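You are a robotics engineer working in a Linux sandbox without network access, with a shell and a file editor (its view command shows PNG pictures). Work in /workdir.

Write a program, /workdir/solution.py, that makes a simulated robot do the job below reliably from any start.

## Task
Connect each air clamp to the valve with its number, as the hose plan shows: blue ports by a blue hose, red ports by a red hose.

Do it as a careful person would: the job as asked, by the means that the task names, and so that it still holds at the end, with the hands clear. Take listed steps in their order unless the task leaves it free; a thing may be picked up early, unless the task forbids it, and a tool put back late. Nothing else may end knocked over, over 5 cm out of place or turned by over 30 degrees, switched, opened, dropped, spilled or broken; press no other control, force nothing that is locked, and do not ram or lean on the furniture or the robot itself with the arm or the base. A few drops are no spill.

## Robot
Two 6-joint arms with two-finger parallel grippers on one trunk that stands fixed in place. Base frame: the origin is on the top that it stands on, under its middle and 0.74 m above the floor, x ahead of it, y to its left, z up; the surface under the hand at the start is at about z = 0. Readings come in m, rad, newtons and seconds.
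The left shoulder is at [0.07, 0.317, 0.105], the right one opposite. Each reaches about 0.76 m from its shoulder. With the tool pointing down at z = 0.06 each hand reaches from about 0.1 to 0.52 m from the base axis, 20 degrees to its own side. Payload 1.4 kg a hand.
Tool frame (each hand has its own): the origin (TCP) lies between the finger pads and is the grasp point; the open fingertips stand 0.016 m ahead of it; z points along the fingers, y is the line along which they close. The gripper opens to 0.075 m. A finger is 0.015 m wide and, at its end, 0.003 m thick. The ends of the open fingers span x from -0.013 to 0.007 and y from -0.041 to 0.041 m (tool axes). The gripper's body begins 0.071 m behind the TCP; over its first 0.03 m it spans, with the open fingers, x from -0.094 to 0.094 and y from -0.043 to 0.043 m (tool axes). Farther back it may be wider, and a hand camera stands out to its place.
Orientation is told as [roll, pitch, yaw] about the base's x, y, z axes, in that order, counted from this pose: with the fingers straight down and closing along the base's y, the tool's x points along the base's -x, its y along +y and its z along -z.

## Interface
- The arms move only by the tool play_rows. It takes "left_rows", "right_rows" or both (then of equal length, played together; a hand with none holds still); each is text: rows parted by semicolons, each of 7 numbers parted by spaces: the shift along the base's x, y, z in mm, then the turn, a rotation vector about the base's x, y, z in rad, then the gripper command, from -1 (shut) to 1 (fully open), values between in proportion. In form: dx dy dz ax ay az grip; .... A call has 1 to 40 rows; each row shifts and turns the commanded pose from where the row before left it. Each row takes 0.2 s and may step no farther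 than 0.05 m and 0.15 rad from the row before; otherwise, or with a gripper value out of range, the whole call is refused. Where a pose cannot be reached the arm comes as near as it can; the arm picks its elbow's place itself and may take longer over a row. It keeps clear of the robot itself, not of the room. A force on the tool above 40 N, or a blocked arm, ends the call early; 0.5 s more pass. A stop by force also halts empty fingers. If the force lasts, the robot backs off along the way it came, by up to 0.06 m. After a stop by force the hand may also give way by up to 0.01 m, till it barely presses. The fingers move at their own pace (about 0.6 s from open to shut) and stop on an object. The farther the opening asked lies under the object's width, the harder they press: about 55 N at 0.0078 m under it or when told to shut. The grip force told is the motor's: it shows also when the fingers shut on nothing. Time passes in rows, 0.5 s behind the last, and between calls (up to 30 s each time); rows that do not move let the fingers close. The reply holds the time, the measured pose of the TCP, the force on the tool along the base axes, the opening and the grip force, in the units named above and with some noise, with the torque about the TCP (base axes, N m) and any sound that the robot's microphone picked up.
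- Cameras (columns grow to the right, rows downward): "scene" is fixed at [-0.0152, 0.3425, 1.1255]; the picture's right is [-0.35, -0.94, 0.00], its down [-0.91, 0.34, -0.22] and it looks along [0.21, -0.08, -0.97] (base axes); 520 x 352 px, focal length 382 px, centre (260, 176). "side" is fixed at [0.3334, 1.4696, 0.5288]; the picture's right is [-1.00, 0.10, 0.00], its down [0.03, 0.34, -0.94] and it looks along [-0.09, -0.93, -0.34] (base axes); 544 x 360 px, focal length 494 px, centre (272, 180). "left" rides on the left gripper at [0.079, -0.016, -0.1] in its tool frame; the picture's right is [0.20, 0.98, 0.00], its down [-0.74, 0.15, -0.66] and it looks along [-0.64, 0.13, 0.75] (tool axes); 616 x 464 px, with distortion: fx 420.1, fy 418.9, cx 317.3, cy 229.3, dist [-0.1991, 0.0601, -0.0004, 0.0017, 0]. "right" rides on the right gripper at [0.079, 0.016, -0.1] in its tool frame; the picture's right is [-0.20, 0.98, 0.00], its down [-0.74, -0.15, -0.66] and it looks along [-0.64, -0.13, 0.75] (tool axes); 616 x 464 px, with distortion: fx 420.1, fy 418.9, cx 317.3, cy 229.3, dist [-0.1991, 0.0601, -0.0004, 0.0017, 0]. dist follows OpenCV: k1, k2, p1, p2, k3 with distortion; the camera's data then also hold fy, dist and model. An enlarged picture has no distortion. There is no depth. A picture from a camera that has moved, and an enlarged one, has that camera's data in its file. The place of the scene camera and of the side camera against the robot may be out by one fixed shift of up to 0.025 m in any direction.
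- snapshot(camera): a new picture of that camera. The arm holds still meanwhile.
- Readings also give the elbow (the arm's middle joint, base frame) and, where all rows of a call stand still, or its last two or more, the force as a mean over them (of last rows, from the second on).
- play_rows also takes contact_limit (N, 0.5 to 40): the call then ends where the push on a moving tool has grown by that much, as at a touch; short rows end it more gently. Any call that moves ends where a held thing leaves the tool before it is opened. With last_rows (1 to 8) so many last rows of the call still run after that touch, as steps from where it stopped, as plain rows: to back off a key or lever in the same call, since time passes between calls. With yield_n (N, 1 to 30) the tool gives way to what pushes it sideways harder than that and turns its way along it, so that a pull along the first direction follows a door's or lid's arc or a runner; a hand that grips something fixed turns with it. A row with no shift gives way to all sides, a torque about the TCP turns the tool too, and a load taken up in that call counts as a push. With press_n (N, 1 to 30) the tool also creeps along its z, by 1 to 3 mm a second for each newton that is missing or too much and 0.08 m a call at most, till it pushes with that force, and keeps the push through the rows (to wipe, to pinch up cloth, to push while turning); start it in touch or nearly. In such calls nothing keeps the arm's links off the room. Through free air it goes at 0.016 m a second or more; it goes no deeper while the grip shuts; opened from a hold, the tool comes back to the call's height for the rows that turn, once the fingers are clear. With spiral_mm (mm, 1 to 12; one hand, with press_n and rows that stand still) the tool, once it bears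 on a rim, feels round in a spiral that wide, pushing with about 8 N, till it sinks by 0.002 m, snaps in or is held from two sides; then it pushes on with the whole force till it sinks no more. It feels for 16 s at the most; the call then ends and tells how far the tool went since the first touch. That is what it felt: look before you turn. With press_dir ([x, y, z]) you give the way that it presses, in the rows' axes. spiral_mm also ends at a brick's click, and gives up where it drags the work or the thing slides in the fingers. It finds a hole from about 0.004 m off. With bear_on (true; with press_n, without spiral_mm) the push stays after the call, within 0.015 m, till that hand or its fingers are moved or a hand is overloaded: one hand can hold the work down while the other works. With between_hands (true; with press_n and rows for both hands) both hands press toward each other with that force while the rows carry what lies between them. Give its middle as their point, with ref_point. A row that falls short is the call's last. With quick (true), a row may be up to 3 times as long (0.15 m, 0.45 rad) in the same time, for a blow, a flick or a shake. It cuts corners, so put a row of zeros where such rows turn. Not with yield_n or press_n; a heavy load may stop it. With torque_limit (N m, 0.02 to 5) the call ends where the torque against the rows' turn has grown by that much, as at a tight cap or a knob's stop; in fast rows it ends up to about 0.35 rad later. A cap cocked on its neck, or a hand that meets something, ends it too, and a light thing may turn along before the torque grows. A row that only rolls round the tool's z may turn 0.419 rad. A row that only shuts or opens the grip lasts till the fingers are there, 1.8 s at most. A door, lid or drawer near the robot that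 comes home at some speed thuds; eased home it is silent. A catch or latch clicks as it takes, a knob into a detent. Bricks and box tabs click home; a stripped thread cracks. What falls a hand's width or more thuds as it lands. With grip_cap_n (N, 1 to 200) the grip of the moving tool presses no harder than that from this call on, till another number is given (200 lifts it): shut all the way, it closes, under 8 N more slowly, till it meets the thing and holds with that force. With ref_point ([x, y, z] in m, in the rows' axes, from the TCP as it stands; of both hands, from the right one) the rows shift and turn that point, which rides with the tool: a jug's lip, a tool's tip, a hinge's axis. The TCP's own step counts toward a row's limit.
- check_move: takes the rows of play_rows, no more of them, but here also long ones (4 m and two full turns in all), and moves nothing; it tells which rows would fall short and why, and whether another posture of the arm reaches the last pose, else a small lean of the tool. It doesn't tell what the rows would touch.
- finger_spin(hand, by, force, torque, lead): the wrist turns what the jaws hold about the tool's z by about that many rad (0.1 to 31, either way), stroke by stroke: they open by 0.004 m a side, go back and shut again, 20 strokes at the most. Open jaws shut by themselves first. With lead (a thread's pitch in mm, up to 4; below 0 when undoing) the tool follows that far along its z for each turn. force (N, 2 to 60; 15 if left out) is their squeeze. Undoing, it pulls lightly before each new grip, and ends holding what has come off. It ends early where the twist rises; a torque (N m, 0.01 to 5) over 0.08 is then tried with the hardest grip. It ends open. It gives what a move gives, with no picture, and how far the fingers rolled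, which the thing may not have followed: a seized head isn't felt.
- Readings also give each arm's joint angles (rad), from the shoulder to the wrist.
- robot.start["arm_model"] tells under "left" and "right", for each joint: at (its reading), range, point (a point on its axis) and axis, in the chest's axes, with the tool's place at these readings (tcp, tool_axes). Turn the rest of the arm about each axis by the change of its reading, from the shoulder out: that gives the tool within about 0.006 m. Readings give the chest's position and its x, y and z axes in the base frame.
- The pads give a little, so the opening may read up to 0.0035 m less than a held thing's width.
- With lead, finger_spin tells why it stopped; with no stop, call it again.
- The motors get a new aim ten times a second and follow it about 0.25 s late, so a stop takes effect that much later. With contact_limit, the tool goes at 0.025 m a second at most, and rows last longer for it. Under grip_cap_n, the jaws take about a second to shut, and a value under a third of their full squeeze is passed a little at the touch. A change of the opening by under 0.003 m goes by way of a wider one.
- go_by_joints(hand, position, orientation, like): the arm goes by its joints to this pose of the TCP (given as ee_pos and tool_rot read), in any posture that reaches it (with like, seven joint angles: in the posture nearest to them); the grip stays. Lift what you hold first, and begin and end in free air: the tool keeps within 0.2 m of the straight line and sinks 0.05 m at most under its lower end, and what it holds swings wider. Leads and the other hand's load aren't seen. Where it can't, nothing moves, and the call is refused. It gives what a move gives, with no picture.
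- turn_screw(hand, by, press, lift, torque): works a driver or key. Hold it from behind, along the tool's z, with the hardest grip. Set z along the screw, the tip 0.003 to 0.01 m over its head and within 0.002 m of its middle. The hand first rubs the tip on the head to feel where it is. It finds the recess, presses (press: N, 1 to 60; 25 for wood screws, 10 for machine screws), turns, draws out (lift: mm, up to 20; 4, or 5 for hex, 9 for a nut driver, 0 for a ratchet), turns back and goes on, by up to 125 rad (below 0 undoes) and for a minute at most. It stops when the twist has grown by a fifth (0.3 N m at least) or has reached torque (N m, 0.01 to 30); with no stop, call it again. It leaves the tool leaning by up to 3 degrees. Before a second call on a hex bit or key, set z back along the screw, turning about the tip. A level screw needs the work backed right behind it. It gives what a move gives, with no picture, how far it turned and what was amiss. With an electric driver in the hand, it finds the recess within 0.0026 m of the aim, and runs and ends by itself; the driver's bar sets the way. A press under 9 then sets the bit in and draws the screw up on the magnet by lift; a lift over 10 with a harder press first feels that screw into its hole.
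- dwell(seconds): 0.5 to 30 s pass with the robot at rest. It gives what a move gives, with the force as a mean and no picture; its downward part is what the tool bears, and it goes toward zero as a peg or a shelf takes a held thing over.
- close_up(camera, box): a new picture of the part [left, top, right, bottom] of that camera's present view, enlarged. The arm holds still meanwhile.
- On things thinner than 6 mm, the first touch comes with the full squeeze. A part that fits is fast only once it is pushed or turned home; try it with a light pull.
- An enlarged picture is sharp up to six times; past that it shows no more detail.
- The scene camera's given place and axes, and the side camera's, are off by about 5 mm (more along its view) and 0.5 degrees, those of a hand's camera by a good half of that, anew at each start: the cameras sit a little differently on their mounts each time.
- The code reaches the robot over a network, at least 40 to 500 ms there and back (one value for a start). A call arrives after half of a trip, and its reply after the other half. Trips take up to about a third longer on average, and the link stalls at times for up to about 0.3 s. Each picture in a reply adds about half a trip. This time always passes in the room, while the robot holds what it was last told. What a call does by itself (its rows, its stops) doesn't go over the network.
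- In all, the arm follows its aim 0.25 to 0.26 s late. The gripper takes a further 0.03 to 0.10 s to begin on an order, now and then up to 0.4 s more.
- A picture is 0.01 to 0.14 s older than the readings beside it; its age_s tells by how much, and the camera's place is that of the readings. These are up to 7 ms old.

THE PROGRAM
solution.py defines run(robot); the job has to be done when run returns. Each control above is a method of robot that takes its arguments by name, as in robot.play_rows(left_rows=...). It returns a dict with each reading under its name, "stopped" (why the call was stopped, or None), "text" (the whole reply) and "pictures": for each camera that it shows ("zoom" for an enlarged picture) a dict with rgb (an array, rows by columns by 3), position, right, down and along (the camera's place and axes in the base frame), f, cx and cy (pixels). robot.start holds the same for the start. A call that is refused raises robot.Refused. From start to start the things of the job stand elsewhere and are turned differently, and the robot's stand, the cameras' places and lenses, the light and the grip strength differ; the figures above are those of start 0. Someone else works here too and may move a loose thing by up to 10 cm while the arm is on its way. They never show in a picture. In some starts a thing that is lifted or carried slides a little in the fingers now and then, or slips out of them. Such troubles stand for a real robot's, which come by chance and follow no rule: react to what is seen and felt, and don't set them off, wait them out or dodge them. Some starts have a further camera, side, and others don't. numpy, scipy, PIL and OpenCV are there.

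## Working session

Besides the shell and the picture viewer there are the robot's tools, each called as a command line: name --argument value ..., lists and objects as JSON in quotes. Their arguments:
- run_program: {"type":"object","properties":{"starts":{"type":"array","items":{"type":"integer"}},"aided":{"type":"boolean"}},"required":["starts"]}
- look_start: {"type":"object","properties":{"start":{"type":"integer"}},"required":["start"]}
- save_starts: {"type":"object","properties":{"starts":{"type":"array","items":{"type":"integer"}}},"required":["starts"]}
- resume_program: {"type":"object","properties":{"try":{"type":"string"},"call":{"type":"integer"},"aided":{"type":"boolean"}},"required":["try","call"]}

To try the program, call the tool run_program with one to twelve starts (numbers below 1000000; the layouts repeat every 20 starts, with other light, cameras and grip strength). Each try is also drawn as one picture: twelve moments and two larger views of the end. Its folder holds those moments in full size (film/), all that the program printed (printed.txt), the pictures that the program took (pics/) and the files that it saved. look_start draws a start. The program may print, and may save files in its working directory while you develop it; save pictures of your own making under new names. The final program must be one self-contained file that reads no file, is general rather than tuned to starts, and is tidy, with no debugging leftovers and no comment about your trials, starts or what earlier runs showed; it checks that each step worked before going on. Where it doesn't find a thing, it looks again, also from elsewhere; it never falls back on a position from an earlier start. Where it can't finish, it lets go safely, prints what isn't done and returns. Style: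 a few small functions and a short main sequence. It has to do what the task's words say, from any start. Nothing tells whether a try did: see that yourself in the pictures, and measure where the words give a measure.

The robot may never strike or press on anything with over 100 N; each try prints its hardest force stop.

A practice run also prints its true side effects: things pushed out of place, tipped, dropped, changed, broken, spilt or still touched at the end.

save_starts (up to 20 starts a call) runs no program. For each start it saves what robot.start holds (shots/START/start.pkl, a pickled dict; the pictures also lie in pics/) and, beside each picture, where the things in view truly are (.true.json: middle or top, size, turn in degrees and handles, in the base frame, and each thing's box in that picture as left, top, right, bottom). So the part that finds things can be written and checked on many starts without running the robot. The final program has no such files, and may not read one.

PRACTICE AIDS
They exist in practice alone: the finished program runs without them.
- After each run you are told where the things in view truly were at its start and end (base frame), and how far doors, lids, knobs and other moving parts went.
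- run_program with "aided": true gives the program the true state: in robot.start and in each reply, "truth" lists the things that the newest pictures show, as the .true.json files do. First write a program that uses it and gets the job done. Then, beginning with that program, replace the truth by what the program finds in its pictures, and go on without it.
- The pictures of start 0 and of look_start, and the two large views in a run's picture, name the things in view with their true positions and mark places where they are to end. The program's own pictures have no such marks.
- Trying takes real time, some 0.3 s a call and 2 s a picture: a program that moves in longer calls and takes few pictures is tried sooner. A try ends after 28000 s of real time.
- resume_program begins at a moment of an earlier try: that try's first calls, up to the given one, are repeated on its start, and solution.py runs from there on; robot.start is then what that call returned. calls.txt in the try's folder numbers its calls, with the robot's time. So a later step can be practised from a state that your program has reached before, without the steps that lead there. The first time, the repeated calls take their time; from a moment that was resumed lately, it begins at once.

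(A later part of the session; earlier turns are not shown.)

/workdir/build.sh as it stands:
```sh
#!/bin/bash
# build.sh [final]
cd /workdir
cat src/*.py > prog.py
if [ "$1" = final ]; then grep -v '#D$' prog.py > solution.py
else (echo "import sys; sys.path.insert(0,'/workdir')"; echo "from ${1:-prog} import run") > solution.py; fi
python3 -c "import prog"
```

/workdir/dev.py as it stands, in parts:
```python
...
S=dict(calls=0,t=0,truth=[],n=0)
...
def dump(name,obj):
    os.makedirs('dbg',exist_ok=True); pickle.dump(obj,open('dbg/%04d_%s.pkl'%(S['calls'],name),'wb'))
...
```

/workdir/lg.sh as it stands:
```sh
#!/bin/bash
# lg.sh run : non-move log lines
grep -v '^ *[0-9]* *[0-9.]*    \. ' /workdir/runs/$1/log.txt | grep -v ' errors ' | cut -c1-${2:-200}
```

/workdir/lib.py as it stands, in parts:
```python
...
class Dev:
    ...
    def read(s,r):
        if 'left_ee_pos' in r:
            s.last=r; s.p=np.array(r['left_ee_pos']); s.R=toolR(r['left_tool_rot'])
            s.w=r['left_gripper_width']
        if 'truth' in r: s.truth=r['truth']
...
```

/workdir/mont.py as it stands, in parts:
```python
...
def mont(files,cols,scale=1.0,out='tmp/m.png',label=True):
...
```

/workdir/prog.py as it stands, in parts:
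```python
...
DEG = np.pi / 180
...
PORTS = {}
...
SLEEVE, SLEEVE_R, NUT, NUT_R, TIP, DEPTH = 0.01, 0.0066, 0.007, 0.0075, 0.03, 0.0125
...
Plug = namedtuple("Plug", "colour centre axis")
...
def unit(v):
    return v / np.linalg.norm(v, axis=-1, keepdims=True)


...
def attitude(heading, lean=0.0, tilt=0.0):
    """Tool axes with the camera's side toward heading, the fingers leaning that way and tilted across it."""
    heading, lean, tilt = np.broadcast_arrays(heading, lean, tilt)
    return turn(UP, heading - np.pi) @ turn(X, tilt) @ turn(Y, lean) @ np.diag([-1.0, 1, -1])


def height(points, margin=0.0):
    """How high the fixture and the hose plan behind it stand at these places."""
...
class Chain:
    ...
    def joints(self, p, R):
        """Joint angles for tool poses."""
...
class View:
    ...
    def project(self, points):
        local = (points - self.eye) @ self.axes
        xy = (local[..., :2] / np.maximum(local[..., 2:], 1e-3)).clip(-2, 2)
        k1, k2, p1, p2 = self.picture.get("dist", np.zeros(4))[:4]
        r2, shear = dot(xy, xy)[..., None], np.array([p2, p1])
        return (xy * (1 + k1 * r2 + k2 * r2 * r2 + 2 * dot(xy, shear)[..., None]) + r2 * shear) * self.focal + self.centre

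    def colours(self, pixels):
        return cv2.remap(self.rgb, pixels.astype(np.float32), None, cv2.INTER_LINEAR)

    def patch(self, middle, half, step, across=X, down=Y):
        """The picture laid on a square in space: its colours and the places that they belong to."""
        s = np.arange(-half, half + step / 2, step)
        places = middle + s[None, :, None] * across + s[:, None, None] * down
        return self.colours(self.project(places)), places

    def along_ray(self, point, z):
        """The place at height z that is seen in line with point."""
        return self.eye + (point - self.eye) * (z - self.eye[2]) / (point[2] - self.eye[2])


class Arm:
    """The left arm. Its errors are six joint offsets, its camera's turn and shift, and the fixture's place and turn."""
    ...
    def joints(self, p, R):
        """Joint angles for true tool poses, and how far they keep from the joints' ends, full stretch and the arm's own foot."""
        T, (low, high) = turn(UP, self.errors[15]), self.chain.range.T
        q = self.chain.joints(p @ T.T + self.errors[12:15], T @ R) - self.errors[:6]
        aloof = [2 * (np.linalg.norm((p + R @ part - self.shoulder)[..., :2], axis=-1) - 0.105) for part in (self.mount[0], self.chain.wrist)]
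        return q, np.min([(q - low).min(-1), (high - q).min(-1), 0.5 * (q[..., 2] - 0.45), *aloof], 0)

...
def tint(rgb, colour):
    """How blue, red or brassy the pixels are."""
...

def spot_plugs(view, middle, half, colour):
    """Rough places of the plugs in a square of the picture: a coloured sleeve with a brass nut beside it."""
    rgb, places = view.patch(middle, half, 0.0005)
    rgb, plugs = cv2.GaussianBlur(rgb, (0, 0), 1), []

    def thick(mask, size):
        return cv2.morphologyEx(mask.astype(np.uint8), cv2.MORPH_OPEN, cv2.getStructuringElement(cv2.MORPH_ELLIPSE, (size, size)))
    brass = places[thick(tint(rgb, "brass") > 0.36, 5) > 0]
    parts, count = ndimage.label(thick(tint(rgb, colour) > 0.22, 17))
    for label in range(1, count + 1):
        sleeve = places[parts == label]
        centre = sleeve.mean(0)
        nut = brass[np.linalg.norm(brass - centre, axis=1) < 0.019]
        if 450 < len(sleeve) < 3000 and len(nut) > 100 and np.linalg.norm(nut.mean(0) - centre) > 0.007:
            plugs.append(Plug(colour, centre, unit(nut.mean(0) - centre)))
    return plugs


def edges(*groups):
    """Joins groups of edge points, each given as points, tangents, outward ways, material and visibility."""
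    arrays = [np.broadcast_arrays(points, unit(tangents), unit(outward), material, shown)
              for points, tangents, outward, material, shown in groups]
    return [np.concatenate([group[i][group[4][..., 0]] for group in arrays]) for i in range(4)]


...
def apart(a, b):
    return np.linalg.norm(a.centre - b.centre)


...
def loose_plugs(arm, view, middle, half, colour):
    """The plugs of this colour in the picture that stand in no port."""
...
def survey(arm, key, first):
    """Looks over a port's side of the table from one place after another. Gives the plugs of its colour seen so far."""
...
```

```bash
cd /workdir && sed -n '/=====/,$p' runs/034_start110/log.txt | head -60 | cut -c1-220
```

```text
  12   24.4 ===== ('clamp', 1, 'red')
  13   27.2    . 1 p [-70.7 -98.7 163.7] h90 b9 F [-0.1, -0.8, 0.4] M [0.03, 0.03, 0.03] w74.9 g0   
  14   34.1    . 31 p [ 64.7 258.  218.3] h315 b29 F [-0.7, -0.9, -0.8] M [0.03, 0.0, -0.03] w74.9 g0   
  15   34.1 survey b(23,289,8)-69 b(60,303,8)-68 r(189,259,8)-80 r(229,265,8)-80
  16   36.7    . 5 p [-42.  245.9 221.6] h330 b29 F [0.5, -1.5, -0.8] M [0.0, -0.03, 0.0] w74.9 g0   
  17   36.7 survey b(23,289,8)-69 b(60,303,8)-68 r(189,259,8)-80 r(229,265,8)-80 r(-53,246,8)-91 r(-93,247,8)-92
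  18   41.8    . 13 p [-54.6 252.4  55.8] h270 b27 F [0.2, -1.0, 1.6] M [-0.07, 0.02, -0.04] w39.8 g0   
  19   41.8 lying [-54.1 242.8   7.9] [-0.02 -1.   -0.01] 0.90 TRUE [0.302, 0.486, 0.007] yaw 178.0 tilt 90 | true-mine [ 0.52 -4.55 -8.09] mine -181/90
  20   44.1    . 3 p [-53.1 251.1  32.7] h268 b28 F [-2.1, -2.4, -1.2] M [-0.05, 0.01, 0.04] w21.1 g0   
  21   45.7    . 1 p [-53.3 251.5  18. ] h269 b28 F [-0.7, -1.4, 0.0] M [-0.02, 0.03, -0.01] w21.1 g0 {'contact_limit': 6} stopped in row 1 (left hand): the force on the tool changed by as much as was asked; the c 
  21   45.7 touch [0.57 0.51 0.02] 18.00 skew 0 lean 27 tilt 0
  22   46.8    . 1 p [-53.3 250.9  18.1] h269 b28 F [1.1, 2.2, 1.0] M [0.0, -0.04, 0.0] w14.0 g58   
  23   47.8    . 2 p [-53.4 252.5  53.7] h269 b26 F [0.2, 0.4, -1.5] M [0.01, 0.01, 0.03] w14.0 g59   
  24   47.8 held [ 2.4  0.2 13.1] phi 62 was 63 support 0.89 TRUE [0.303, 0.487, 0.042] yaw 175.0 tilt 88 | true-mine [ 0.98 -5.39 -8.17] mine -182/89
  25   52.0    . 15 p [ -6.2 124.1 123.3] h245 b-55 F [-0.2, -0.7, 0.6] M [-0.06, 0.03, 0.0] w14.0 g58   
  26   53.8    . 5 p [  7.3 157.8  97.9] h245 b-56 F [0.0, -1.1, 0.5] M [0.0, 0.02, 0.04] w14.0 g58   
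  27   54.6    . 1 p [  8.5 155.2  96.2] h245 b-55 F [-1.5, 0.3, -1.9] M [-0.01, 0.02, 0.0] w14.0 g58   
  28   55.4    . 1 p [  8.7 154.8  96.1] h245 b-55 F [0.3, 0.7, -1.3] M [0.01, -0.01, 0.0] w14.0 g58   
  29   56.2    . 1 p [  8.1 154.9  97.2] h245 b-55 F [0.6, 0.2, 0.1] M [-0.01, 0.01, 0.0] w14.0 g58   
  30   56.2 held [ 2.1  0.4 13.8] phi 63 was 63 support 0.90 TRUE [0.365, 0.412, 0.082] yaw 95.0 tilt 8 | true-mine [-2.38 -5.76 -6.44] mine -205/8
  30   56.2 ring ('clamp', 1, 'red') h-115 b-55 [ 1.61  0.37 -0.79] 0.90
  31   57.8    . 1 p [  8.9 154.2  89.5] h245 b-55 F [-0.1, 0.6, 0.3] M [0.02, 0.0, 0.0] w14.0 g58   
  32   58.6    . 1 p [  9.  154.3  88. ] h245 b-55 F [-0.4, 0.5, 0.9] M [0.0, 0.01, 0.01] w14.0 g59   
  32   58.6 before [-0.54  0.22  5.41]
  33   59.8    . 3 p [  9.2 153.7  80.3] h245 b-55 F [-0.3, -0.1, 1.3] M [0.0, 0.02, 0.01] w14.0 g58   
  33   59.8 near [-0.06 -0.22 -2.25]
  34   61.7    . 6 p [  9.1 153.9  76.9] h246 b-55 F [2.3, 0.8, 4.4] M [0.06, -0.09, 0.0] w14.0 g58   
  34   61.7 caught [-0.27 -0.01 -5.66]
  35   62.9    . 3 p [  8.3 154.6  72. ] h246 b-55 F [-0.9, -1.0, 11.5] M [0.03, -0.01, -0.01] w14.0 g58   
  36   62.9 press 9 [ -0.5   1.  -10.5] [ 10.2 157.6  52.7] tilt 7
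  37   64.7    . 5 p [  5.6 154.7  63.4] h245 b-55 F [0.5, -2.7, 17.1] M [0.23, -0.09, 0.05] w14.0 g58   heard: snap
  38   64.7 press 16 0 0 [  0.6   3.4 -19.2] {'snap'} [ 10.2 157.6  47.7] tilt 6
  39   65.8    . 2 p [  8.7 154.8  68.6] h246 b-56 F [1.4, 0.0, 0.5] M [0.24, -0.14, -0.01] w14.0 g58   
  40   66.8    . 1 p [  3.8 151.1  62.6] h245 b-54 F [-1.4, -0.1, -1.8] M [0.03, 0.03, 0.0] w25.7 g0   
  41   68.0    . 3 p [-14.8 111.4  88.6] h244 b-53 F [0.9, -0.4, -1.4] M [0.01, 0.02, -0.03] w25.7 g0   
  43   68.0 standing ('clamp', 1, 'red') [ 0.04 -0.03  0.26] 0.69 [  9.2 156.6  47.7] tilt 2
  43   68.0 ===== ('valve', 1, 'red')
  44   69.8    . 1 p [-14.3 111.8  89.7] h244 b-53 F [0.5, 0.1, -0.6] M [0.02, 0.0, -0.01] w74.8 g0   
  45   73.9    . 17 p [ 63.6 259.5 222.1] h315 b28 F [0.1, 0.2, 0.4] M [-0.03, 0.01, -0.01] w74.8 g0   
  46   73.9 survey b(22,289,8)-68 b(60,304,8)-69 r(189,259,8)-79 r(228,266,8)-81
  47   76.8    . 5 p [-40.5 244.  220.4] h330 b29 F [0.3, 1.7, 0.7] M [-0.03, 0.01, 0.02] w74.8 g0   
  48   76.8 survey b(22,289,8)-68 b(60,304,8)-69 r(189,259,8)-79 r(228,266,8)-81 b(-175,256,8)-64 r(-89,230,8)-168
  49   84.1    . 23 p [-82.3 233.9  53.9] h192 b26 F [-1.5, -1.5, 0.0] M [0.01, 0.0, 0.06] w39.8 g0   
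  50   84.1 lying [-90.4 229.7   6.6] [-0.98 -0.22  0.01] 0.93 TRUE [0.261, 0.476, 0.007] yaw -77.0 tilt 90 | true-mine [ 2.01 -6.55 -6.98] mine -257/91
  51   86.2    . 3 p [-82.9 231.   32.7] h192 b27 F [-0.2, 0.1, 0.5] M [0.02, -0.01, -0.04] w20.8 g0   
  52   87.0    . 1 p [-82.8 231.   31.3] h193 b28 F [-0.4, 0.7, 1.1] M [0.02, 0.0, -0.01] w20.8 g0   
  53   88.6    . 1 p [-82.9 231.4  18.1] h193 b28 F [-0.1, -0.2, 0.5] M [-0.01, 0.05, 0.0] w20.8 g0 {'contact_limit': 6} stopped in row 1 (left hand): the force on the tool changed by as much as was asked; the c 
  53   88.6 touch [-0.62 -0.17  1.33] 18.07 skew 0 lean 28 tilt 0
  54   89.6    . 1 p [-82.3 231.7  17.9] h193 b28 F [-2.1, -0.7, 1.2] M [0.0, -0.01, -0.03] w14.1 g58   
  55   90.6    . 2 p [-82.4 232.2  54.7] h193 b25 F [1.0, 0.1, -1.7] M [0.0, -0.01, -0.01] w14.1 g58   
  56   90.6 held [ 1.9  0.5 12.7] phi 63 was 63 support 0.88 TRUE [0.262, 0.477, 0.043] yaw -72.0 tilt 88 | true-mine [ 2.11 -7.01 -7.98] mine -257/88
  57   95.0    . 15 p [112.9  72.5 122.6] h215 b-55 F [0.4, -0.1, 0.3] M [0.03, 0.01, -0.03] w14.1 g58   
  58   96.6    . 5 p [138.7  93.8  96.9] h216 b-55 F [-1.2, 0.0, -0.2] M [-0.03, 0.04, 0.04] w14.1 g58   
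  59   97.5    . 1 p [140.1  92.6  96.8] h215 b-55 F [0.6, -1.2, 0.0] M [0.01, -0.01, 0.03] w14.1 g58   
  60   97.5 held [ 1.6  0.3 13.4] phi 63 was 63 support 0.87 TRUE [0.5, 0.345, 0.083] yaw 5.0 tilt 8 | true-mine [-3.41 -7.57 -5.67] mine -232/8
  60   97.5 ring ('valve', 1, 'red') h-145 b-55 [ 1.49  1.74 -0.63] 0.89
  61   99.0    . 1 p [140.2  93.4  87.7] h215 b-55 F [0.6, -0.9, 0.2] M [-0.02, 0.03, -0.03] w14.1 g58   
  61   99.0 before [-0.32 -0.21  5.54]
  62  100.2    . 3 p [141.8  92.8  79.9] h215 b-55 F [0.3, -0.5, 1.5] M [-0.01, 0.01, 0.03] w14.1 g58   
  62  100.2 near [-1.31 -1.55 -2.22]
```

```bash
cd /workdir && awk '$1>=28 && $1<=50' runs/034_start109/log.txt | cut -c1-200; echo; awk '$1>=628 && $1<=644' runs/034_start103/log.txt | cut -c1-200; echo; awk '$1>=98 && $1<=120' runs/034_start104/log.txt | cut -c1-200
```

```text
  28   56.3 held [ 2.1  0.4 13.6] phi 63 was 63 support 0.91 TRUE [0.366, 0.412, 0.081] yaw 95.0 tilt 7 | true-mine [-1.12 -3.47 -5.47] mine -203/8
  28   56.3 ring ('clamp', 1, 'red') h-115 b-55 [0.71 0.53 0.01] 0.91
  29   58.0    . 1 p [  7.6 154.6  89.1] h245 b-55 F [-1.4, 0.7, -0.5] M [-0.04, 0.01, -0.03] w14.0 g56   
  29   58.0 before [-0.43  0.69  5.86]
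  30   59.3    . 3 p [  7.8 154.5  82.3] h245 b-55 F [-0.3, -0.1, 0.8] M [0.01, 0.05, 0.04] w14.0 g56   
  30   59.3 near [-0.41  0.52 -0.97]
  31   61.1    . 5 p [  8.2 154.   79.6] h245 b-55 F [2.8, 1.5, 1.7] M [0.09, -0.05, 0.01] w14.0 g56   
  31   61.1 caught [-0.16 -0.11 -3.67]
  32   62.4    . 3 p [  8.  153.9  75. ] h245 b-55 F [1.6, 2.4, 4.7] M [0.13, -0.01, 0.03] w14.0 g56   
  33   62.4 press 9 [ 0.13  0.07 -8.2 ] [ 10.6 159.6  55.8] tilt 7
  34   64.6    . 6 p [  5.3 154.5  64.6] h245 b-55 F [-0.4, -3.7, 17.9] M [0.17, -0.13, 0.02] w14.0 g56   
  35   64.6 press 16 0 0 [  0.7   2.7 -18.7] set() [ 10.6 159.6  49.8] tilt 6
  36   66.2    . 3 p [  3.7 153.1  60.8] h245 b-54 F [-1.5, -0.2, 20.3] M [0.22, -0.21, 0.01] w14.0 g56   
  37   66.2 press 21 0 0 [  2.7   3.6 -22.4] set() [ 10.6 159.6  48.8] tilt 6
  38   67.6    . 2 p [  2.7 152.3  59.7] h245 b-56 F [-0.1, -1.0, 24.3] M [0.22, -0.2, -0.04] w14.0 g55   
  39   67.6 press 24 -2 0 [  3.8   4.2 -23.6] set() [  9.6 158.6  48.8] tilt 4
  40   68.8    . 1 p [  2.1 154.5  60.3] h245 b-53 F [0.3, -2.5, 20.5] M [0.59, -0.25, 0.03] w14.0 g56   
  41   68.8 press 24 2 3 [  2.    5.6 -22.9] set() [  9.6 159.6  48.8] tilt 8
  42   70.0    . 1 p [  4.2 153.5  60.1] h245 b-53 F [-1.5, -3.5, 24.1] M [0.28, -0.42, -0.01] w14.0 g56   
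  43   70.0 press 24 1 -3 [  2.    3.4 -23.1] set() [ 10.6 159.6  48.8] tilt 7
  44   71.6    . 3 p [  9.4 154.6  69.3] h245 b-54 F [-0.6, 2.8, -2.1] M [0.25, -0.28, 0.0] w14.0 g56   
  46   71.6 gap ('clamp', 1, 'red') [2.12 2.88 0.12] 0.70 [ 11.6 159.6  48.8] tilt 7
  47   74.2    . 1 p [  7.3 150.9  65.4] h244 b-53 F [-0.5, -0.7, -0.3] M [0.05, -0.07, 0.04] w26.1 g0   
  48   75.5    . 3 p [-10.8 112.6  91. ] h244 b-52 F [0.3, -0.1, -0.8] M [-0.06, 0.01, 0.0] w26.1 g0   
  50   75.5 standing ('clamp', 1, 'red') [ 0.25 -0.45  0.46] 0.71 [ 10.6 158.6  48.8] tilt 2
  50   75.5 ===== ('valve', 1, 'red')

 628  836.9    . 7 p [   2.3 -121.5   64.7] h125 b-44 F [-3.2, 4.9, 23.3] M [-0.09, -0.06, 0.0] w13.9 g60   
 629  836.9 press 16 0 0 [  5.4  -3.7 -19.8] set() [120.   33.2  47.4] tilt 2
 630  838.4    . 4 p [   1.8 -121.    61.3] h125 b-44 F [-3.3, 4.0, 26.9] M [-0.2, -0.13, 0.03] w13.9 g60   
 631  838.4 press 21 0 0 [  6.1  -3.9 -23.1] set() [120.   33.2  47.4] tilt 2
 632  839.6    . 3 p [   0.5 -119.8   59.8] h125 b-46 F [-3.4, 3.7, 30.6] M [-0.26, -0.16, 0.02] w13.9 g60   
 633  839.6 press 24 -2 0 [  7.8  -4.2 -24.6] set() [120.   33.2  47.4] tilt 2
 634  840.5    . 1 p [   1.9 -120.1   60. ] h125 b-42 F [-4.4, 6.5, 30.1] M [-0.37, -0.5, -0.01] w13.9 g60   
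 635  840.5 press 24 2 3 [  6.8  -3.3 -24.4] set() [120.   33.2  47.4] tilt 2
 636  841.6    . 2 p [   0.2 -121.4   60.2] h125 b-42 F [-4.3, 7.7, 32.6] M [-0.43, -0.05, 0.01] w13.9 g60   
 637  841.6 press 24 1 -3 [  6.7  -5.4 -24.2] set() [120.   33.2  47.4] tilt 2
 638  843.0    . 4 p [   5.5 -124.1   70.6] h125 b-44 F [-2.6, 3.9, 5.3] M [-0.33, -0.08, 0.01] w13.9 g60   
 640  843.0 gap ('clamp', 4, 'blue') [ 0.23 -1.88  0.34] 0.71 [120.   33.2  47.4] tilt 2
 641  845.6    . 1 p [   6.6 -123.9   71.5] h125 b-44 F [-0.3, 0.5, 0.7] M [-0.05, -0.03, 0.03] w26.0 g0   left hand out of reach, approached as far as the arm can: row 1 (row 1: the arm can't take th
 642  846.8    . 3 p [-24.  -90.6  96.5] h125 b-44 F [-0.5, 0.0, -0.6] M [0.01, -0.04, 0.05] w26.0 g0   
 644  846.8 standing ('clamp', 4, 'blue') [-0.88  0.53  0.75] 0.48 [120.   33.2  47.4] tilt 2
 644  846.8 ===== ('valve', 4, 'blue')

  98  146.6    . 1 p [  6.2 124.5  95.5] h200 b-53 F [0.6, 0.1, 0.1] M [-0.03, 0.01, 0.03] w14.1 g53   
  99  146.6 held [-0.6  0.4 13.5] phi 63 was 63 support 0.89 TRUE [0.367, 0.376, 0.081] yaw 48.0 tilt 10 | true-mine [-10.4  -0.7  -7.4] mine -248/10
  99  146.6 ring ('clamp', 1, 'blue') h-160 b-52 [2.47 2.15 0.63] 0.90
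 100  148.2    . 1 p [  6.7 126.2  86.7] h200 b-53 F [-0.1, -0.3, 0.7] M [-0.03, 0.05, 0.02] w14.1 g53   
 100  148.2 before [-0.4  -0.3   4.73]
 101  149.4    . 3 p [  6.7 127.   80.8] h200 b-53 F [1.2, 0.5, 0.3] M [0.02, 0.06, 0.02] w14.1 g53   
 101  149.4 near [-0.75  0.43 -1.1 ]
 102  151.6    . 8 p [  7.  127.5  78.2] h200 b-53 F [2.3, 0.3, 1.5] M [0.02, -0.09, -0.05] w14.1 g53   
 102  151.6 caught [-1.18  0.72 -3.76]
 103  153.2    . 4 p [  6.2 127.8  72.5] h200 b-52 F [-1.9, -1.5, 11.2] M [0.0, -0.08, 0.03] w14.1 g53   
 104  153.2 press 9 [-0.54  1.32 -9.48] [  5.9 129.6  53.9] tilt 10
 105  155.5    . 8 p [  3.6 127.4  61.7] h200 b-52 F [-9.1, -4.2, 27.6] M [-0.04, -0.1, 0.0] w14.1 g53   
 106  155.5 press 16 0 0 [  2.1   1.8 -20.2] set() [  6.9 129.6  51.9] tilt 12
 107  157.2    . 5 p [  3.4 126.5  59.6] h200 b-52 F [-10.7, -2.0, 32.4] M [0.02, -0.24, -0.03] w14.1 g53   
 108  157.2 press 21 0 0 [  2.5   1.  -22.4] set() [  6.9 130.6  51.9] tilt 13
 109  158.5    . 3 p [  3.7 125.8  58.2] h200 b-54 F [-4.9, -1.7, 31.0] M [0.04, -0.26, 0.0] w14.1 g53   
 110  158.5 press 24 -2 0 [  2.5   0.3 -23.7] set() [  6.9 130.6  51.9] tilt 13
 111  159.6    . 2 p [  3.9 128.1  58.6] h200 b-50 F [-5.4, -1.3, 28.0] M [0.24, -0.62, 0.0] w14.1 g53   
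 112  159.6 press 24 2 3 [  1.6   2.4 -23.3] set() [  7.9 131.6  50.9] tilt 16
 113  160.7    . 2 p [  4.5 126.2  58.5] h200 b-51 F [-7.0, -3.8, 31.2] M [-0.02, -0.48, 0.04] w14.1 g53   
 114  160.7 press 24 1 -3 [  1.6   0.5 -23.4] set() [  7.9 129.6  50.9] tilt 15
 115  162.5    . 5 p [ 10.7 128.2  69.7] h200 b-52 F [-6.6, -2.7, 8.7] M [0.06, -0.43, 0.08] w14.1 g53   
 117  162.5 gap ('clamp', 1, 'blue') [ 0.48 -0.86  4.59] 0.55 [  7.9 129.6  50.9] tilt 16
 117  162.5 MISSED
 118  164.6    . 4 p [ -3.  124.3  85.9] h199 b-48 F [0.0, 0.3, -1.1] M [0.02, -0.05, 0.0] w14.0 g53   
 119  164.6 held [-0.9  0.8 12.7] phi 56 was 63 support 0.79 TRUE [0.357, 0.375, 0.072] yaw 43.0 tilt 8 | true-mine [-10.2  -2.2  -6.8] mine -270/9
 120  167.0    . 4 p [ 16.6 129.7 141.8] h200 b-50 F [0.6, 1.0, 0.9] M [0.02, 0.01, -0.02] w14.0 g53   
```

```bash
cd /workdir && ./lg.sh 034_start104 170 | awk '$1>=136' | head -40; ls runs/034_start104/dbg | awk -F_ '$1>=136' | tr '\n' ' '; echo; ./lg.sh 034_start109 170 | awk '$1>=568' | head -14; ls runs/034_start109/dbg | awk -F_ '$1>=568' | tr '\n' ' '; cat mont.py
```

```text
 136  182.5 standing ('clamp', 1, 'blue') [ 0.16 -0.08  0.15] 0.52 [  3.9 128.6  47.9] tilt 3
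 136  182.5 ===== ('valve', 1, 'blue')
 139  189.9 survey b(-261,198,8)-67 b(-223,212,8)-67
 141  192.9 survey b(-261,198,8)-67 b(-223,212,8)-67
 143  196.1 survey b(-261,198,8)-67 b(-223,212,8)-67
 144  196.1 survey b(-261,198,8)-67 b(-223,212,8)-67
 146  201.3 survey b(-261,198,8)-67 b(-223,212,8)-67
 148  204.9 survey b(-261,198,8)-67 b(-223,212,8)-67 r(145,288,8)-84 r(185,293,8)-84
 150  207.8 survey b(-261,198,8)-67 b(-223,212,8)-67 r(145,288,8)-84 r(185,293,8)-84 b(16,200,8)155
 152  215.7 FAILED ('valve', 1, 'blue') the plug is not where it was
 156  218.1 ===== ('valve', 1, 'blue')
 159  225.5 survey b(-261,198,8)-66 b(-224,212,8)-67
 161  228.5 survey b(-261,198,8)-66 b(-224,212,8)-67
 163  231.8 survey b(-261,198,8)-66 b(-224,212,8)-67
 164  231.8 survey b(-261,198,8)-66 b(-224,212,8)-67
 166  236.9 survey b(-261,198,8)-66 b(-224,212,8)-67
 168  240.6 survey b(-261,198,8)-66 b(-224,212,8)-67 r(145,287,8)-84 r(185,292,8)-83
 170  243.6 survey b(-261,198,8)-66 b(-224,212,8)-67 r(145,287,8)-84 r(185,292,8)-83 b(16,201,8)156
 172  251.8 FAILED ('valve', 1, 'blue') the plug is not where it was
 176  254.2 ===== ('valve', 1, 'blue')
 179  261.3 survey b(-261,198,8)-68 b(-224,212,8)-67
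 181  264.1 survey b(-261,198,8)-68 b(-224,212,8)-67
 183  267.1 survey b(-261,198,8)-68 b(-224,212,8)-67
 184  267.1 survey b(-261,198,8)-68 b(-224,212,8)-67
 186  272.4 survey b(-261,198,8)-68 b(-224,212,8)-67
 188  276.1 survey b(-261,198,8)-68 b(-224,212,8)-67 r(145,287,8)-84 r(185,292,8)-83
 190  279.3 survey b(-261,198,8)-68 b(-224,212,8)-67 r(145,287,8)-84 r(185,292,8)-83 b(16,201,8)155
 192  287.8 FAILED ('valve', 1, 'blue') the plug is not where it was
 196  290.2 ===== ('valve', 1, 'blue')
 199  297.3 survey b(-261,198,8)-67 b(-224,212,8)-67
 201  300.4 survey b(-261,198,8)-67 b(-224,212,8)-67
 203  303.5 survey b(-261,198,8)-67 b(-224,212,8)-67
 204  303.5 survey b(-261,198,8)-67 b(-224,212,8)-67
 206  309.0 survey b(-261,198,8)-67 b(-224,212,8)-67
 208  312.9 survey b(-261,198,8)-67 b(-224,212,8)-67 r(145,287,8)-85 r(185,292,8)-82
 210  316.1 survey b(-261,198,8)-67 b(-224,212,8)-67 r(145,287,8)-85 r(185,292,8)-82 b(16,200,8)156
 212  324.2 FAILED ('valve', 1, 'blue') the plug is not where it was
 216  326.6 ===== ('valve', 1, 'blue')
 219  333.5 survey b(-261,198,8)-67 b(-224,212,8)-67
 221  336.7 survey b(-261,198,8)-67 b(-224,212,8)-67
0139_survey.jpg 0141_survey.jpg 0143_survey.jpg 0144_survey.jpg 0146_survey.jpg 0148_survey.jpg 0150_survey.jpg 0152_gone.jpg 0152_lying.pkl 0153_sideW.jpg 0154_sceneW.jpg 0159_survey.jpg 0161_survey.jpg 0163_survey.jpg 0164_survey.jpg 0166_survey.jpg 0168_survey.jpg 0170_survey.jpg 0172_gone.jpg 0172_lying.pkl 0173_sideW.jpg 0174_sceneW.jpg 0179_survey.jpg 0181_survey.jpg 0183_survey.jpg 0184_survey.jpg 0186_survey.jpg 0188_survey.jpg 0190_survey.jpg 0192_gone.jpg 0192_lying.pkl 0193_sideW.jpg 0194_sceneW.jpg 0199_survey.jpg 0201_survey.jpg 0203_survey.jpg 0204_survey.jpg 0206_survey.jpg 0208_survey.jpg 0210_survey.jpg 0212_gone.jpg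 0212_lying.pkl 0213_sideW.jpg 0214_sceneW.jpg 0219_survey.jpg 0221_survey.jpg 0223_survey.jpg 0224_survey.jpg 0226_survey.jpg 0228_survey.jpg 0230_survey.jpg 0232_gone.jpg 0232_lying.pkl 0233_sideW.jpg 0234_sceneW.jpg 0238_top.jpg 0239_sideW.jpg 0240_sceneW.jpg 0241_top.jpg 0242_sideW.jpg 0243_sceneW.jpg 
 568  895.6 standing ('clamp', 4, 'blue') [ 0.1  -0.17  0.41] 0.53 [111.2  29.4  48.8] tilt 2
 568  895.6 ===== ('valve', 4, 'blue')
 571  903.1 survey b(-122,-290,8)70 b(-160,-277,8)69
 573  906.7 survey b(-122,-290,8)70 b(-160,-277,8)69
 575  910.8 survey b(-122,-290,8)70 b(-160,-277,8)69
 577  915.3 survey b(-122,-290,8)70 b(-160,-277,8)69 b(17,-190,13)-129
 579  921.7 FAILED ('valve', 4, 'blue') the plug is not where it was
 583  924.5 ===== ('valve', 4, 'blue')
 586  930.1 survey b(-119,-290,8)70 b(-157,-277,8)70 r(204,-265,8)101
 588  933.1 survey b(-119,-290,8)70 b(-157,-277,8)70 r(204,-265,8)101
 590  936.9 survey b(-119,-290,8)70 b(-157,-277,8)70 r(204,-265,8)101
 592  941.3 survey b(-119,-290,8)70 b(-157,-277,8)70 r(204,-265,8)101 b(18,-190,14)-131
 594  949.2 FAILED ('valve', 4, 'blue') the plug is not where it was
 598  952.0 ===== ('valve', 4, 'blue')
0571_survey.jpg 0573_survey.jpg 0575_survey.jpg 0577_survey.jpg 0579_gone.jpg 0579_lying.pkl 0580_sideW.jpg 0581_sceneW.jpg 0586_survey.jpg 0588_survey.jpg 0590_survey.jpg 0592_survey.jpg 0594_gone.jpg 0594_lying.pkl 0595_sideW.jpg 0596_sceneW.jpg 0601_survey.jpg 0603_survey.jpg 0605_survey.jpg 0607_survey.jpg 0609_gone.jpg 0609_lying.pkl 0610_sideW.jpg 0611_sceneW.jpg 0616_survey.jpg 0618_survey.jpg 0620_survey.jpg 0622_survey.jpg 0624_gone.jpg 0624_lying.pkl 0625_sideW.jpg 0626_sceneW.jpg 0631_survey.jpg 0633_survey.jpg 0635_survey.jpg 0637_survey.jpg 0639_gone.jpg 0639_lying.pkl 0640_sideW.jpg 0641_sceneW.jpg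 0645_top.jpg 0646_sideW.jpg 0647_sceneW.jpg 0648_top.jpg 0649_sideW.jpg 0650_sceneW.jpg import sys,cv2,numpy as np
def mont(files,cols,scale=1.0,out='tmp/m.png',label=True):
    ims=[]
    for f in files:
        im=cv2.imread(f) if isinstance(f,str) else f
        if im is None: continue
        im=cv2.resize(im,None,fx=scale,fy=scale,interpolation=cv2.INTER_CUBIC if scale>1 else cv2.INTER_AREA)
        if label and isinstance(f,str): cv2.putText(im,f[-28:],(3,14),0,0.45,(0,255,255),1)
        ims.append(im)
    h=max(i.shape[0] for i in ims); w=max(i.shape[1] for i in ims)
    rows=(len(ims)+cols-1)//cols
    M=np.zeros((rows*h,cols*w,3),np.uint8)
    for k,i in enumerate(ims):
        M[k//cols*h:k//cols*h+i.shape[0],k%cols*w:k%cols*w+i.shape[1]]=i
    cv2.imwrite(out,M)
if __name__=='__main__':
    mont(sys.argv[4:],int(sys.argv[2]),float(sys.argv[3]),sys.argv[1])
```

```bash
cd /workdir && d=runs/034_start104/dbg; e=runs/034_start109/dbg; python3 mont.py tmp/m.png 4 0.62 $d/0139_survey.jpg $d/0141_survey.jpg $d/0146_survey.jpg $d/0150_survey.jpg $d/0152_gone.jpg $d/0153_sideW.jpg $d/0154_sceneW.jpg $e/0571_survey.jpg $e/0573_survey.jpg $e/0577_survey.jpg $e/0579_gone.jpg $e/0581_sceneW.jpg
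```

```text
(no output)
```

View /workdir/tmp/m.png

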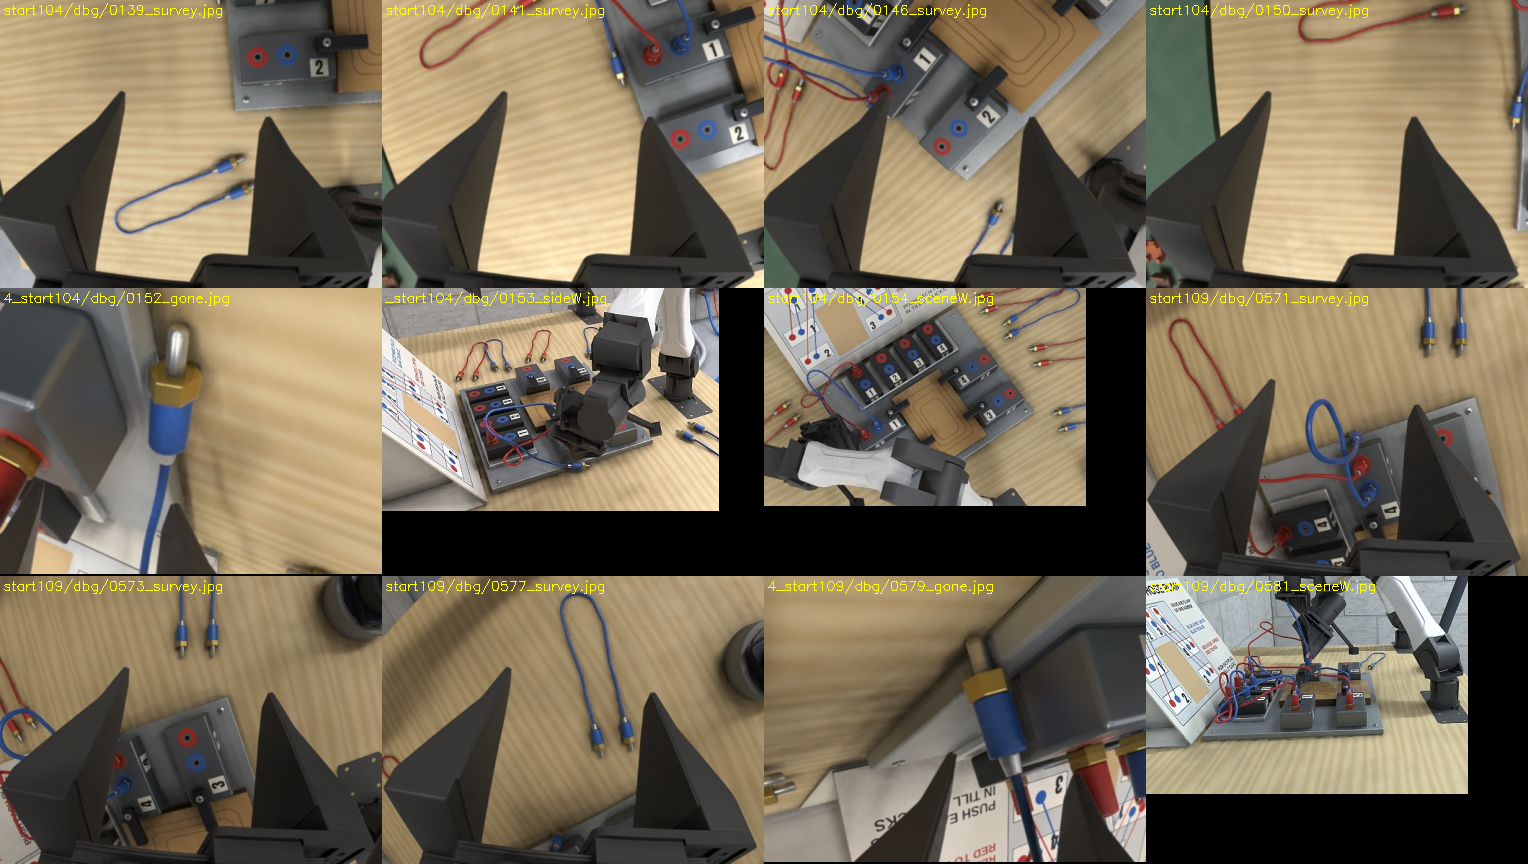

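```bash
cd /workdir && ls runs/034_start104/pics | head -20; cat runs/034_start104/pics/$(ls runs/034_start104/pics | grep json | sed -n 8p); echo; sed -n 136,143p runs/034_start104/calls.txt | cut -c1-150; ls runs/034_start104/ck; for s in 100 103 107; do ls runs/034_start$s/pics | wc -l; done; du -sh runs; df -h . | tail -1
```

```text
000_left.json
000_left.png
000_right.json
000_right.png
000_scene.json
000_scene.png
000_side.json
000_side.png
002_left.json
002_left.png
005_left.json
005_left.png
007_left.json
007_left.png
010_left.json
010_left.png
012_left.json
012_left.png
015_left.json
015_left.png
{"position": [0.2667, 0.2293, 0.2061], "right": [-0.1812, 0.9824, -0.0467], "down": [0.4898, 0.1313, 0.8619], "along": [0.8528, 0.1333, -0.5049], "f": 420.1, "cx": 317.3, "cy": 229.3, "fy": 418.9, "dist": [-0.1991, 0.0601, -0.0004, 0.0017, 0], "model": "radial", "age_s": 0.102}
136 183.2 s snapshot
137 184.5 s play_rows
138 189.9 s play_rows
139 190.0 s snapshot
140 192.9 s play_rows
141 193.0 s snapshot
142 196.1 s play_rows
143 196.2 s snapshot
0012.pkl
0042.pkl
0080.pkl
0136.pkl
0156.pkl
0176.pkl
0196.pkl
0216.pkl
658
606
536
9.7G	runs
/dev/vda        252G   12G   70G  14% /
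```

```bash
cd /workdir && grep -c 'snapshot\|close_up' runs/034_start104/calls.txt; ls runs/034_start104/pics/*.png | wc -l; ls runs/034_start104/pics/*.png | xargs -n1 basename | head -24 | tr '\n' ' '; grep 'snapshot\|close_up' runs/034_start104/calls.txt | head -20 | tr '\n' ';'
cat > views.py <<'E'
import sys,glob,pickle,json,cv2,numpy as np
import prog as P, dev
dev.S['offline']=True
def load(run):
    d=pickle.load(open(sorted(glob.glob(run+'/ck/*.pkl'))[0],'rb'))[0]
    arm=P.Arm.__new__(P.Arm); arm.__dict__.update(d)
    calls=[int(l.split()[0]) for l in open(run+'/calls.txt') if 'snapshot' in l or 'close_up' in l]
    pics=[f for f in sorted(glob.glob(run+'/pics/*.png'),key=lambda f:int(f.split('/')[-1].split('_')[0])) if not f.split('/')[-1].startswith('000_')]
    assert len(calls)==len(pics),(len(calls),len(pics))
    return arm,dict(zip(calls,pics))
def view(arm,f):
    c=json.load(open(f[:-4]+'.json')); rgb=cv2.imread(f)[:,:,::-1]
    A=np.stack([c[k] for k in('right','down','along')],1); U,_,V=np.linalg.svd(A@arm.mount[1].T); R=U@V; p=np.array(c['position'])-R@arm.mount[0]
    q=arm.chain.joints(p,R); zoom='zoom' in f
    return arm.view(dict(c,rgb=cv2.GaussianBlur(rgb*arm.gain,(0,0),0.8 if zoom else 0.4)),q)
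def filled_at(run,call):
    fs=[f for f in sorted(glob.glob(run+'/ck/*.pkl')) if int(f[-8:-4])<=call]
    return pickle.load(open(fs[-1],'rb'))[0]['filled']
E
python3 - <<'E'
import views,prog as P,numpy as np,cv2
run='runs/034_start104'; arm,pics=views.load(run)
v=views.view(arm,pics[141]); print(pics[141],v.eye)
rgb,pl=v.patch(np.array([0.01,0.2,0]),0.05,0.0005); rgb=cv2.GaussianBlur(rgb,(0,0),1)
o=[np.clip(rgb,0,255).astype(np.uint8)[:,:,::-1]]+[cv2.cvtColor((np.clip(P.tint(rgb,c),0,1)*255).astype(np.uint8),cv2.COLOR_GRAY2BGR) for c in('blue','brass')]
o.append(cv2.cvtColor(((P.tint(rgb,'brass')>0.36)*255).astype(np.uint8),cv2.COLOR_GRAY2BGR))
cv2.imwrite('tmp/m.png',cv2.resize(np.hstack(o),None,fx=1.8,fy=1.8))
E
```

```text
104
108
000_left.png 000_right.png 000_scene.png 000_side.png 002_left.png 005_left.png 007_left.png 010_left.png 012_left.png 015_left.png 019_left.png 021_left.png 024_zoom.png 031_zoom.png 037_zoom.png 043_left.png 045_left.png 050_zoom.png 051_left.png 055_left.png 057_left.png 060_zoom.png 069_zoom.png 076_zoom.png 2 4.5 s snapshot;4 8.1 s snapshot;6 12.3 s snapshot;8 16.5 s snapshot;10 20.6 s snapshot;12 25.1 s snapshot;15 34.9 s snapshot;17 37.6 s snapshot;19 41.9 s close_up;25 48.8 s close_up;30 56.8 s close_up;35 62.1 s snapshot;37 64.0 s snapshot;41 67.3 s close_up;42 68.0 s snapshot;45 73.6 s snapshot;47 76.4 s snapshot;49 83.4 s close_up;57 91.8 s close_up;63 100.5 s close_up;runs/034_start104/pics/165_left.png [-0.03  0.22  0.34]xargs: basename: terminated by signal 13
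```

View /workdir/tmp/m.png

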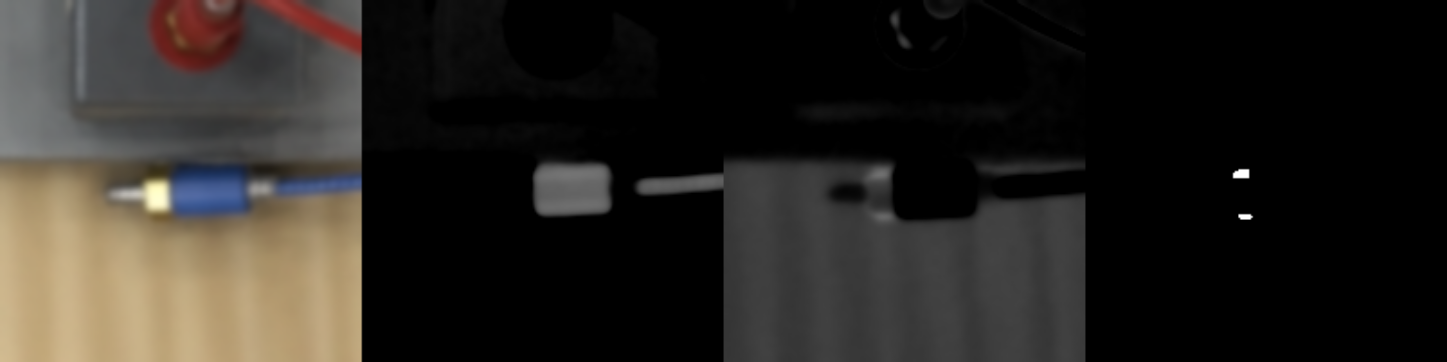

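```bash
cd /workdir && cp -r src src_old3 && cp prog.py prog_old3.py && python3 - <<'E'
import re
s=open('src/c_plugs.py').read()
a=s.index('def spot_plugs'); b=s.index('def edges')
new='''def likeness(view, colour, centres, axes):
    """How much the picture looks like a plug at each of these poses, from 0 to 1."""
    across = unit(np.cross(axes, view.eye - centres))
    frames = np.stack([across, np.cross(across, axes), axes], 1)

    def seen(lengths, radius, angles):
        local = np.array([(radius * np.sin(a), radius * np.cos(a), z / 1000) for z in lengths for a in DEG * np.array(angles)])
        rgb = view.colours(view.project(centres[:, None] + local @ frames))
        painted, warm = ((tint(rgb, colour) - 0.1) / 0.15).clip(0, 1), (tint(rgb, "brass") / 0.1 - 1).clip(0, 1)
        return painted.mean(1), (warm * (1 - painted)).mean(1), ((1 - warm) * (1 - painted)).mean(1)
    sleeve, flanks = seen((-7, -3, 3, 7), SLEEVE_R, (-40, 0, 40))[0], 1 - seen((-6, 0, 6), 0.0095, (-90, 90))[0]
    nut, tip = seen((12.5, 15), NUT_R, (-45, -15, 15, 45))[1], seen((21, 24, 27), 0.003, (0,))[2]
    hose = seen((-21, -25), 0.002, (0,))[0]
    return sleeve * (0.3 + 0.7 * flanks) * (0.55 * nut + 0.3 * tip + 0.15 * hose)


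def spot_plugs(view, middle, half, colour):
    """Rough poses of the plugs that lie in a square of the picture."""
    rgb, places = view.patch(middle, half, 0.001)
    thick, plugs = cv2.GaussianBlur((tint(rgb, colour) > 0.2).astype(np.float32), (0, 0), 4), []
    x, y, headings, slopes = np.mgrid[-0.003:0.004:0.003, -0.003:0.004:0.003, 0:2 * np.pi:10 * DEG, -0.6:0.4:0.3].reshape(4, -1)
    axes = attitude(headings, np.pi / 2 + slopes)[:, :, 2]
    for place in places[(thick == ndimage.maximum_filter(thick, 9)) & (thick > 0.65) & (thick < 0.999)]:
        ray = view.along_ray(place, np.arange(0.2, 0.006, -0.001)[:, None])
        centre = ray[np.argmax(ray[:, 2] < height(ray) + NUT_R + 0.0005)]
        scores = likeness(view, colour, centre + np.c_[x, y, 0 * x], axes) - 0.2 * np.abs(slopes) - 10 * np.hypot(x, y)
        if scores.max() > THRESH and centre[2] < 0.07:
            plugs.append((scores.max(), Plug(colour, centre, axes[scores.argmax()])))
    return plugs
THRESH=0.3


'''
s=s[:a]+new+s[b:]
open('src/c_plugs.py','w').write(s)
E
./build.sh && cat > t18.py <<'E'
import views,prog as P,prog_old3 as O,numpy as np,cv2,glob,sys,pickle,time
out=[]
for run in sorted(glob.glob('runs/034*'))[int(sys.argv[1])::2]:
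    arm,pics=views.load(run); last=None
    for f in sorted(glob.glob(run+'/dbg/*survey.jpg')):
        c=int(f.split('/')[-1][:4]); v=views.view(arm,pics[c]); arm.filled=views.filled_at(run,c)
        ray=v.axes@P.unit(np.array([0,-0.2,1])); mid=v.eye-ray*v.eye[2]/ray[2]
        for col in('blue','red'):
            new=P.spot_plugs(v,mid,0.25,col); old=O.loose_plugs(arm,v,mid,0.25,col)
            seated=[P.PORTS[k]+0.016*P.UP for k in arm.filled if k[2]==col]
            def crop(p):
                u=v.project(p.centre); w=v.project(p.centre+0.03*p.axis); im=np.clip(v.rgb,0,255).astype(np.uint8)[:,:,::-1].copy()
                im=cv2.getRectSubPix(cv2.copyMakeBorder(im,50,50,50,50,0),(100,100),(float(u[0]+50),float(u[1]+50))); cv2.circle(im,tuple(int(x) for x in w-u+50),2,(0,255,0),-1); return im
            for s,p in new:
                seat=min([np.linalg.norm(v.along_ray(p.centre,pl[2])-pl) for pl in seated]+[1])
                m=[o for o in old if P.apart(o,p)<0.008]
                out.append(dict(run=run[-3:],c=c,col=col,s=s,p=tuple(p),seat=seat,old=bool(m),dang=np.degrees(np.arccos(np.clip(m[0].axis@p.axis,-1,1))) if m else 0,im=crop(p)))
            for o in old:
                if all(P.apart(o,p)>=0.008 for s,p in new): out.append(dict(run=run[-3:],c=c,col=col,s=0,p=tuple(o),seat=1,old=True,dang=0,im=crop(o)))
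pickle.dump(out,open('tmp/det%s.pkl'%sys.argv[1],'wb'))
E
time (python3 t18.py 0 & python3 t18.py 1; wait)
cat > t19.py <<'E'
import pickle,numpy as np,cv2,sys
from mont import mont
D=pickle.load(open('tmp/det0.pkl','rb'))+pickle.load(open('tmp/det1.pkl','rb'))
b=[0,0.01,0.4,0.5,0.6,0.7,0.8,0.9,1.1]
print('old',np.histogram([d['s'] for d in D if d['old']],b)[0]); print('new only',np.histogram([d['s'] for d in D if not d['old'] and d['seat']>0.012],b)[0]); print('seated',np.histogram([d['s'] for d in D if d['seat']<=0.012],b)[0])
print('dang',np.histogram([d['dang'] for d in D if d['old'] and d['s']>0],[0,10,20,30,60,181])[0])
def show(L,name):
    ims=[]
    for d in L:
        im=d['im'].copy(); cv2.putText(im,'%.2f %s/%d'%(d['s'],d['run'][1:],d['c']),(1,10),0,0.38,(0,255,255),1); ims.append(im)
    mont(ims,15,1,name)
N=sorted([d for d in D if not d['old'] and d['seat']>0.012],key=lambda d:-d['s']); L=sorted([d for d in D if d['old'] and (d['s']<0.6 or d['dang']>30)],key=lambda d:-d['s'])
show(N[::max(1,len(N)//89+1)],'tmp/m.png'); show(L[::max(1,len(L)//59+1)],'tmp/m2.png')
E
python3 t19.py
```

```text
old [  0   1   8   9  21  36  81 847]
new only [  0 260 123  42  19  16   5  33]
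seated [  0 139  12   5   0   0   0   0]
dang [832 128  29   8   6]
real	4m26.719s
user	7m3.703s
sys	0m43.703s
```

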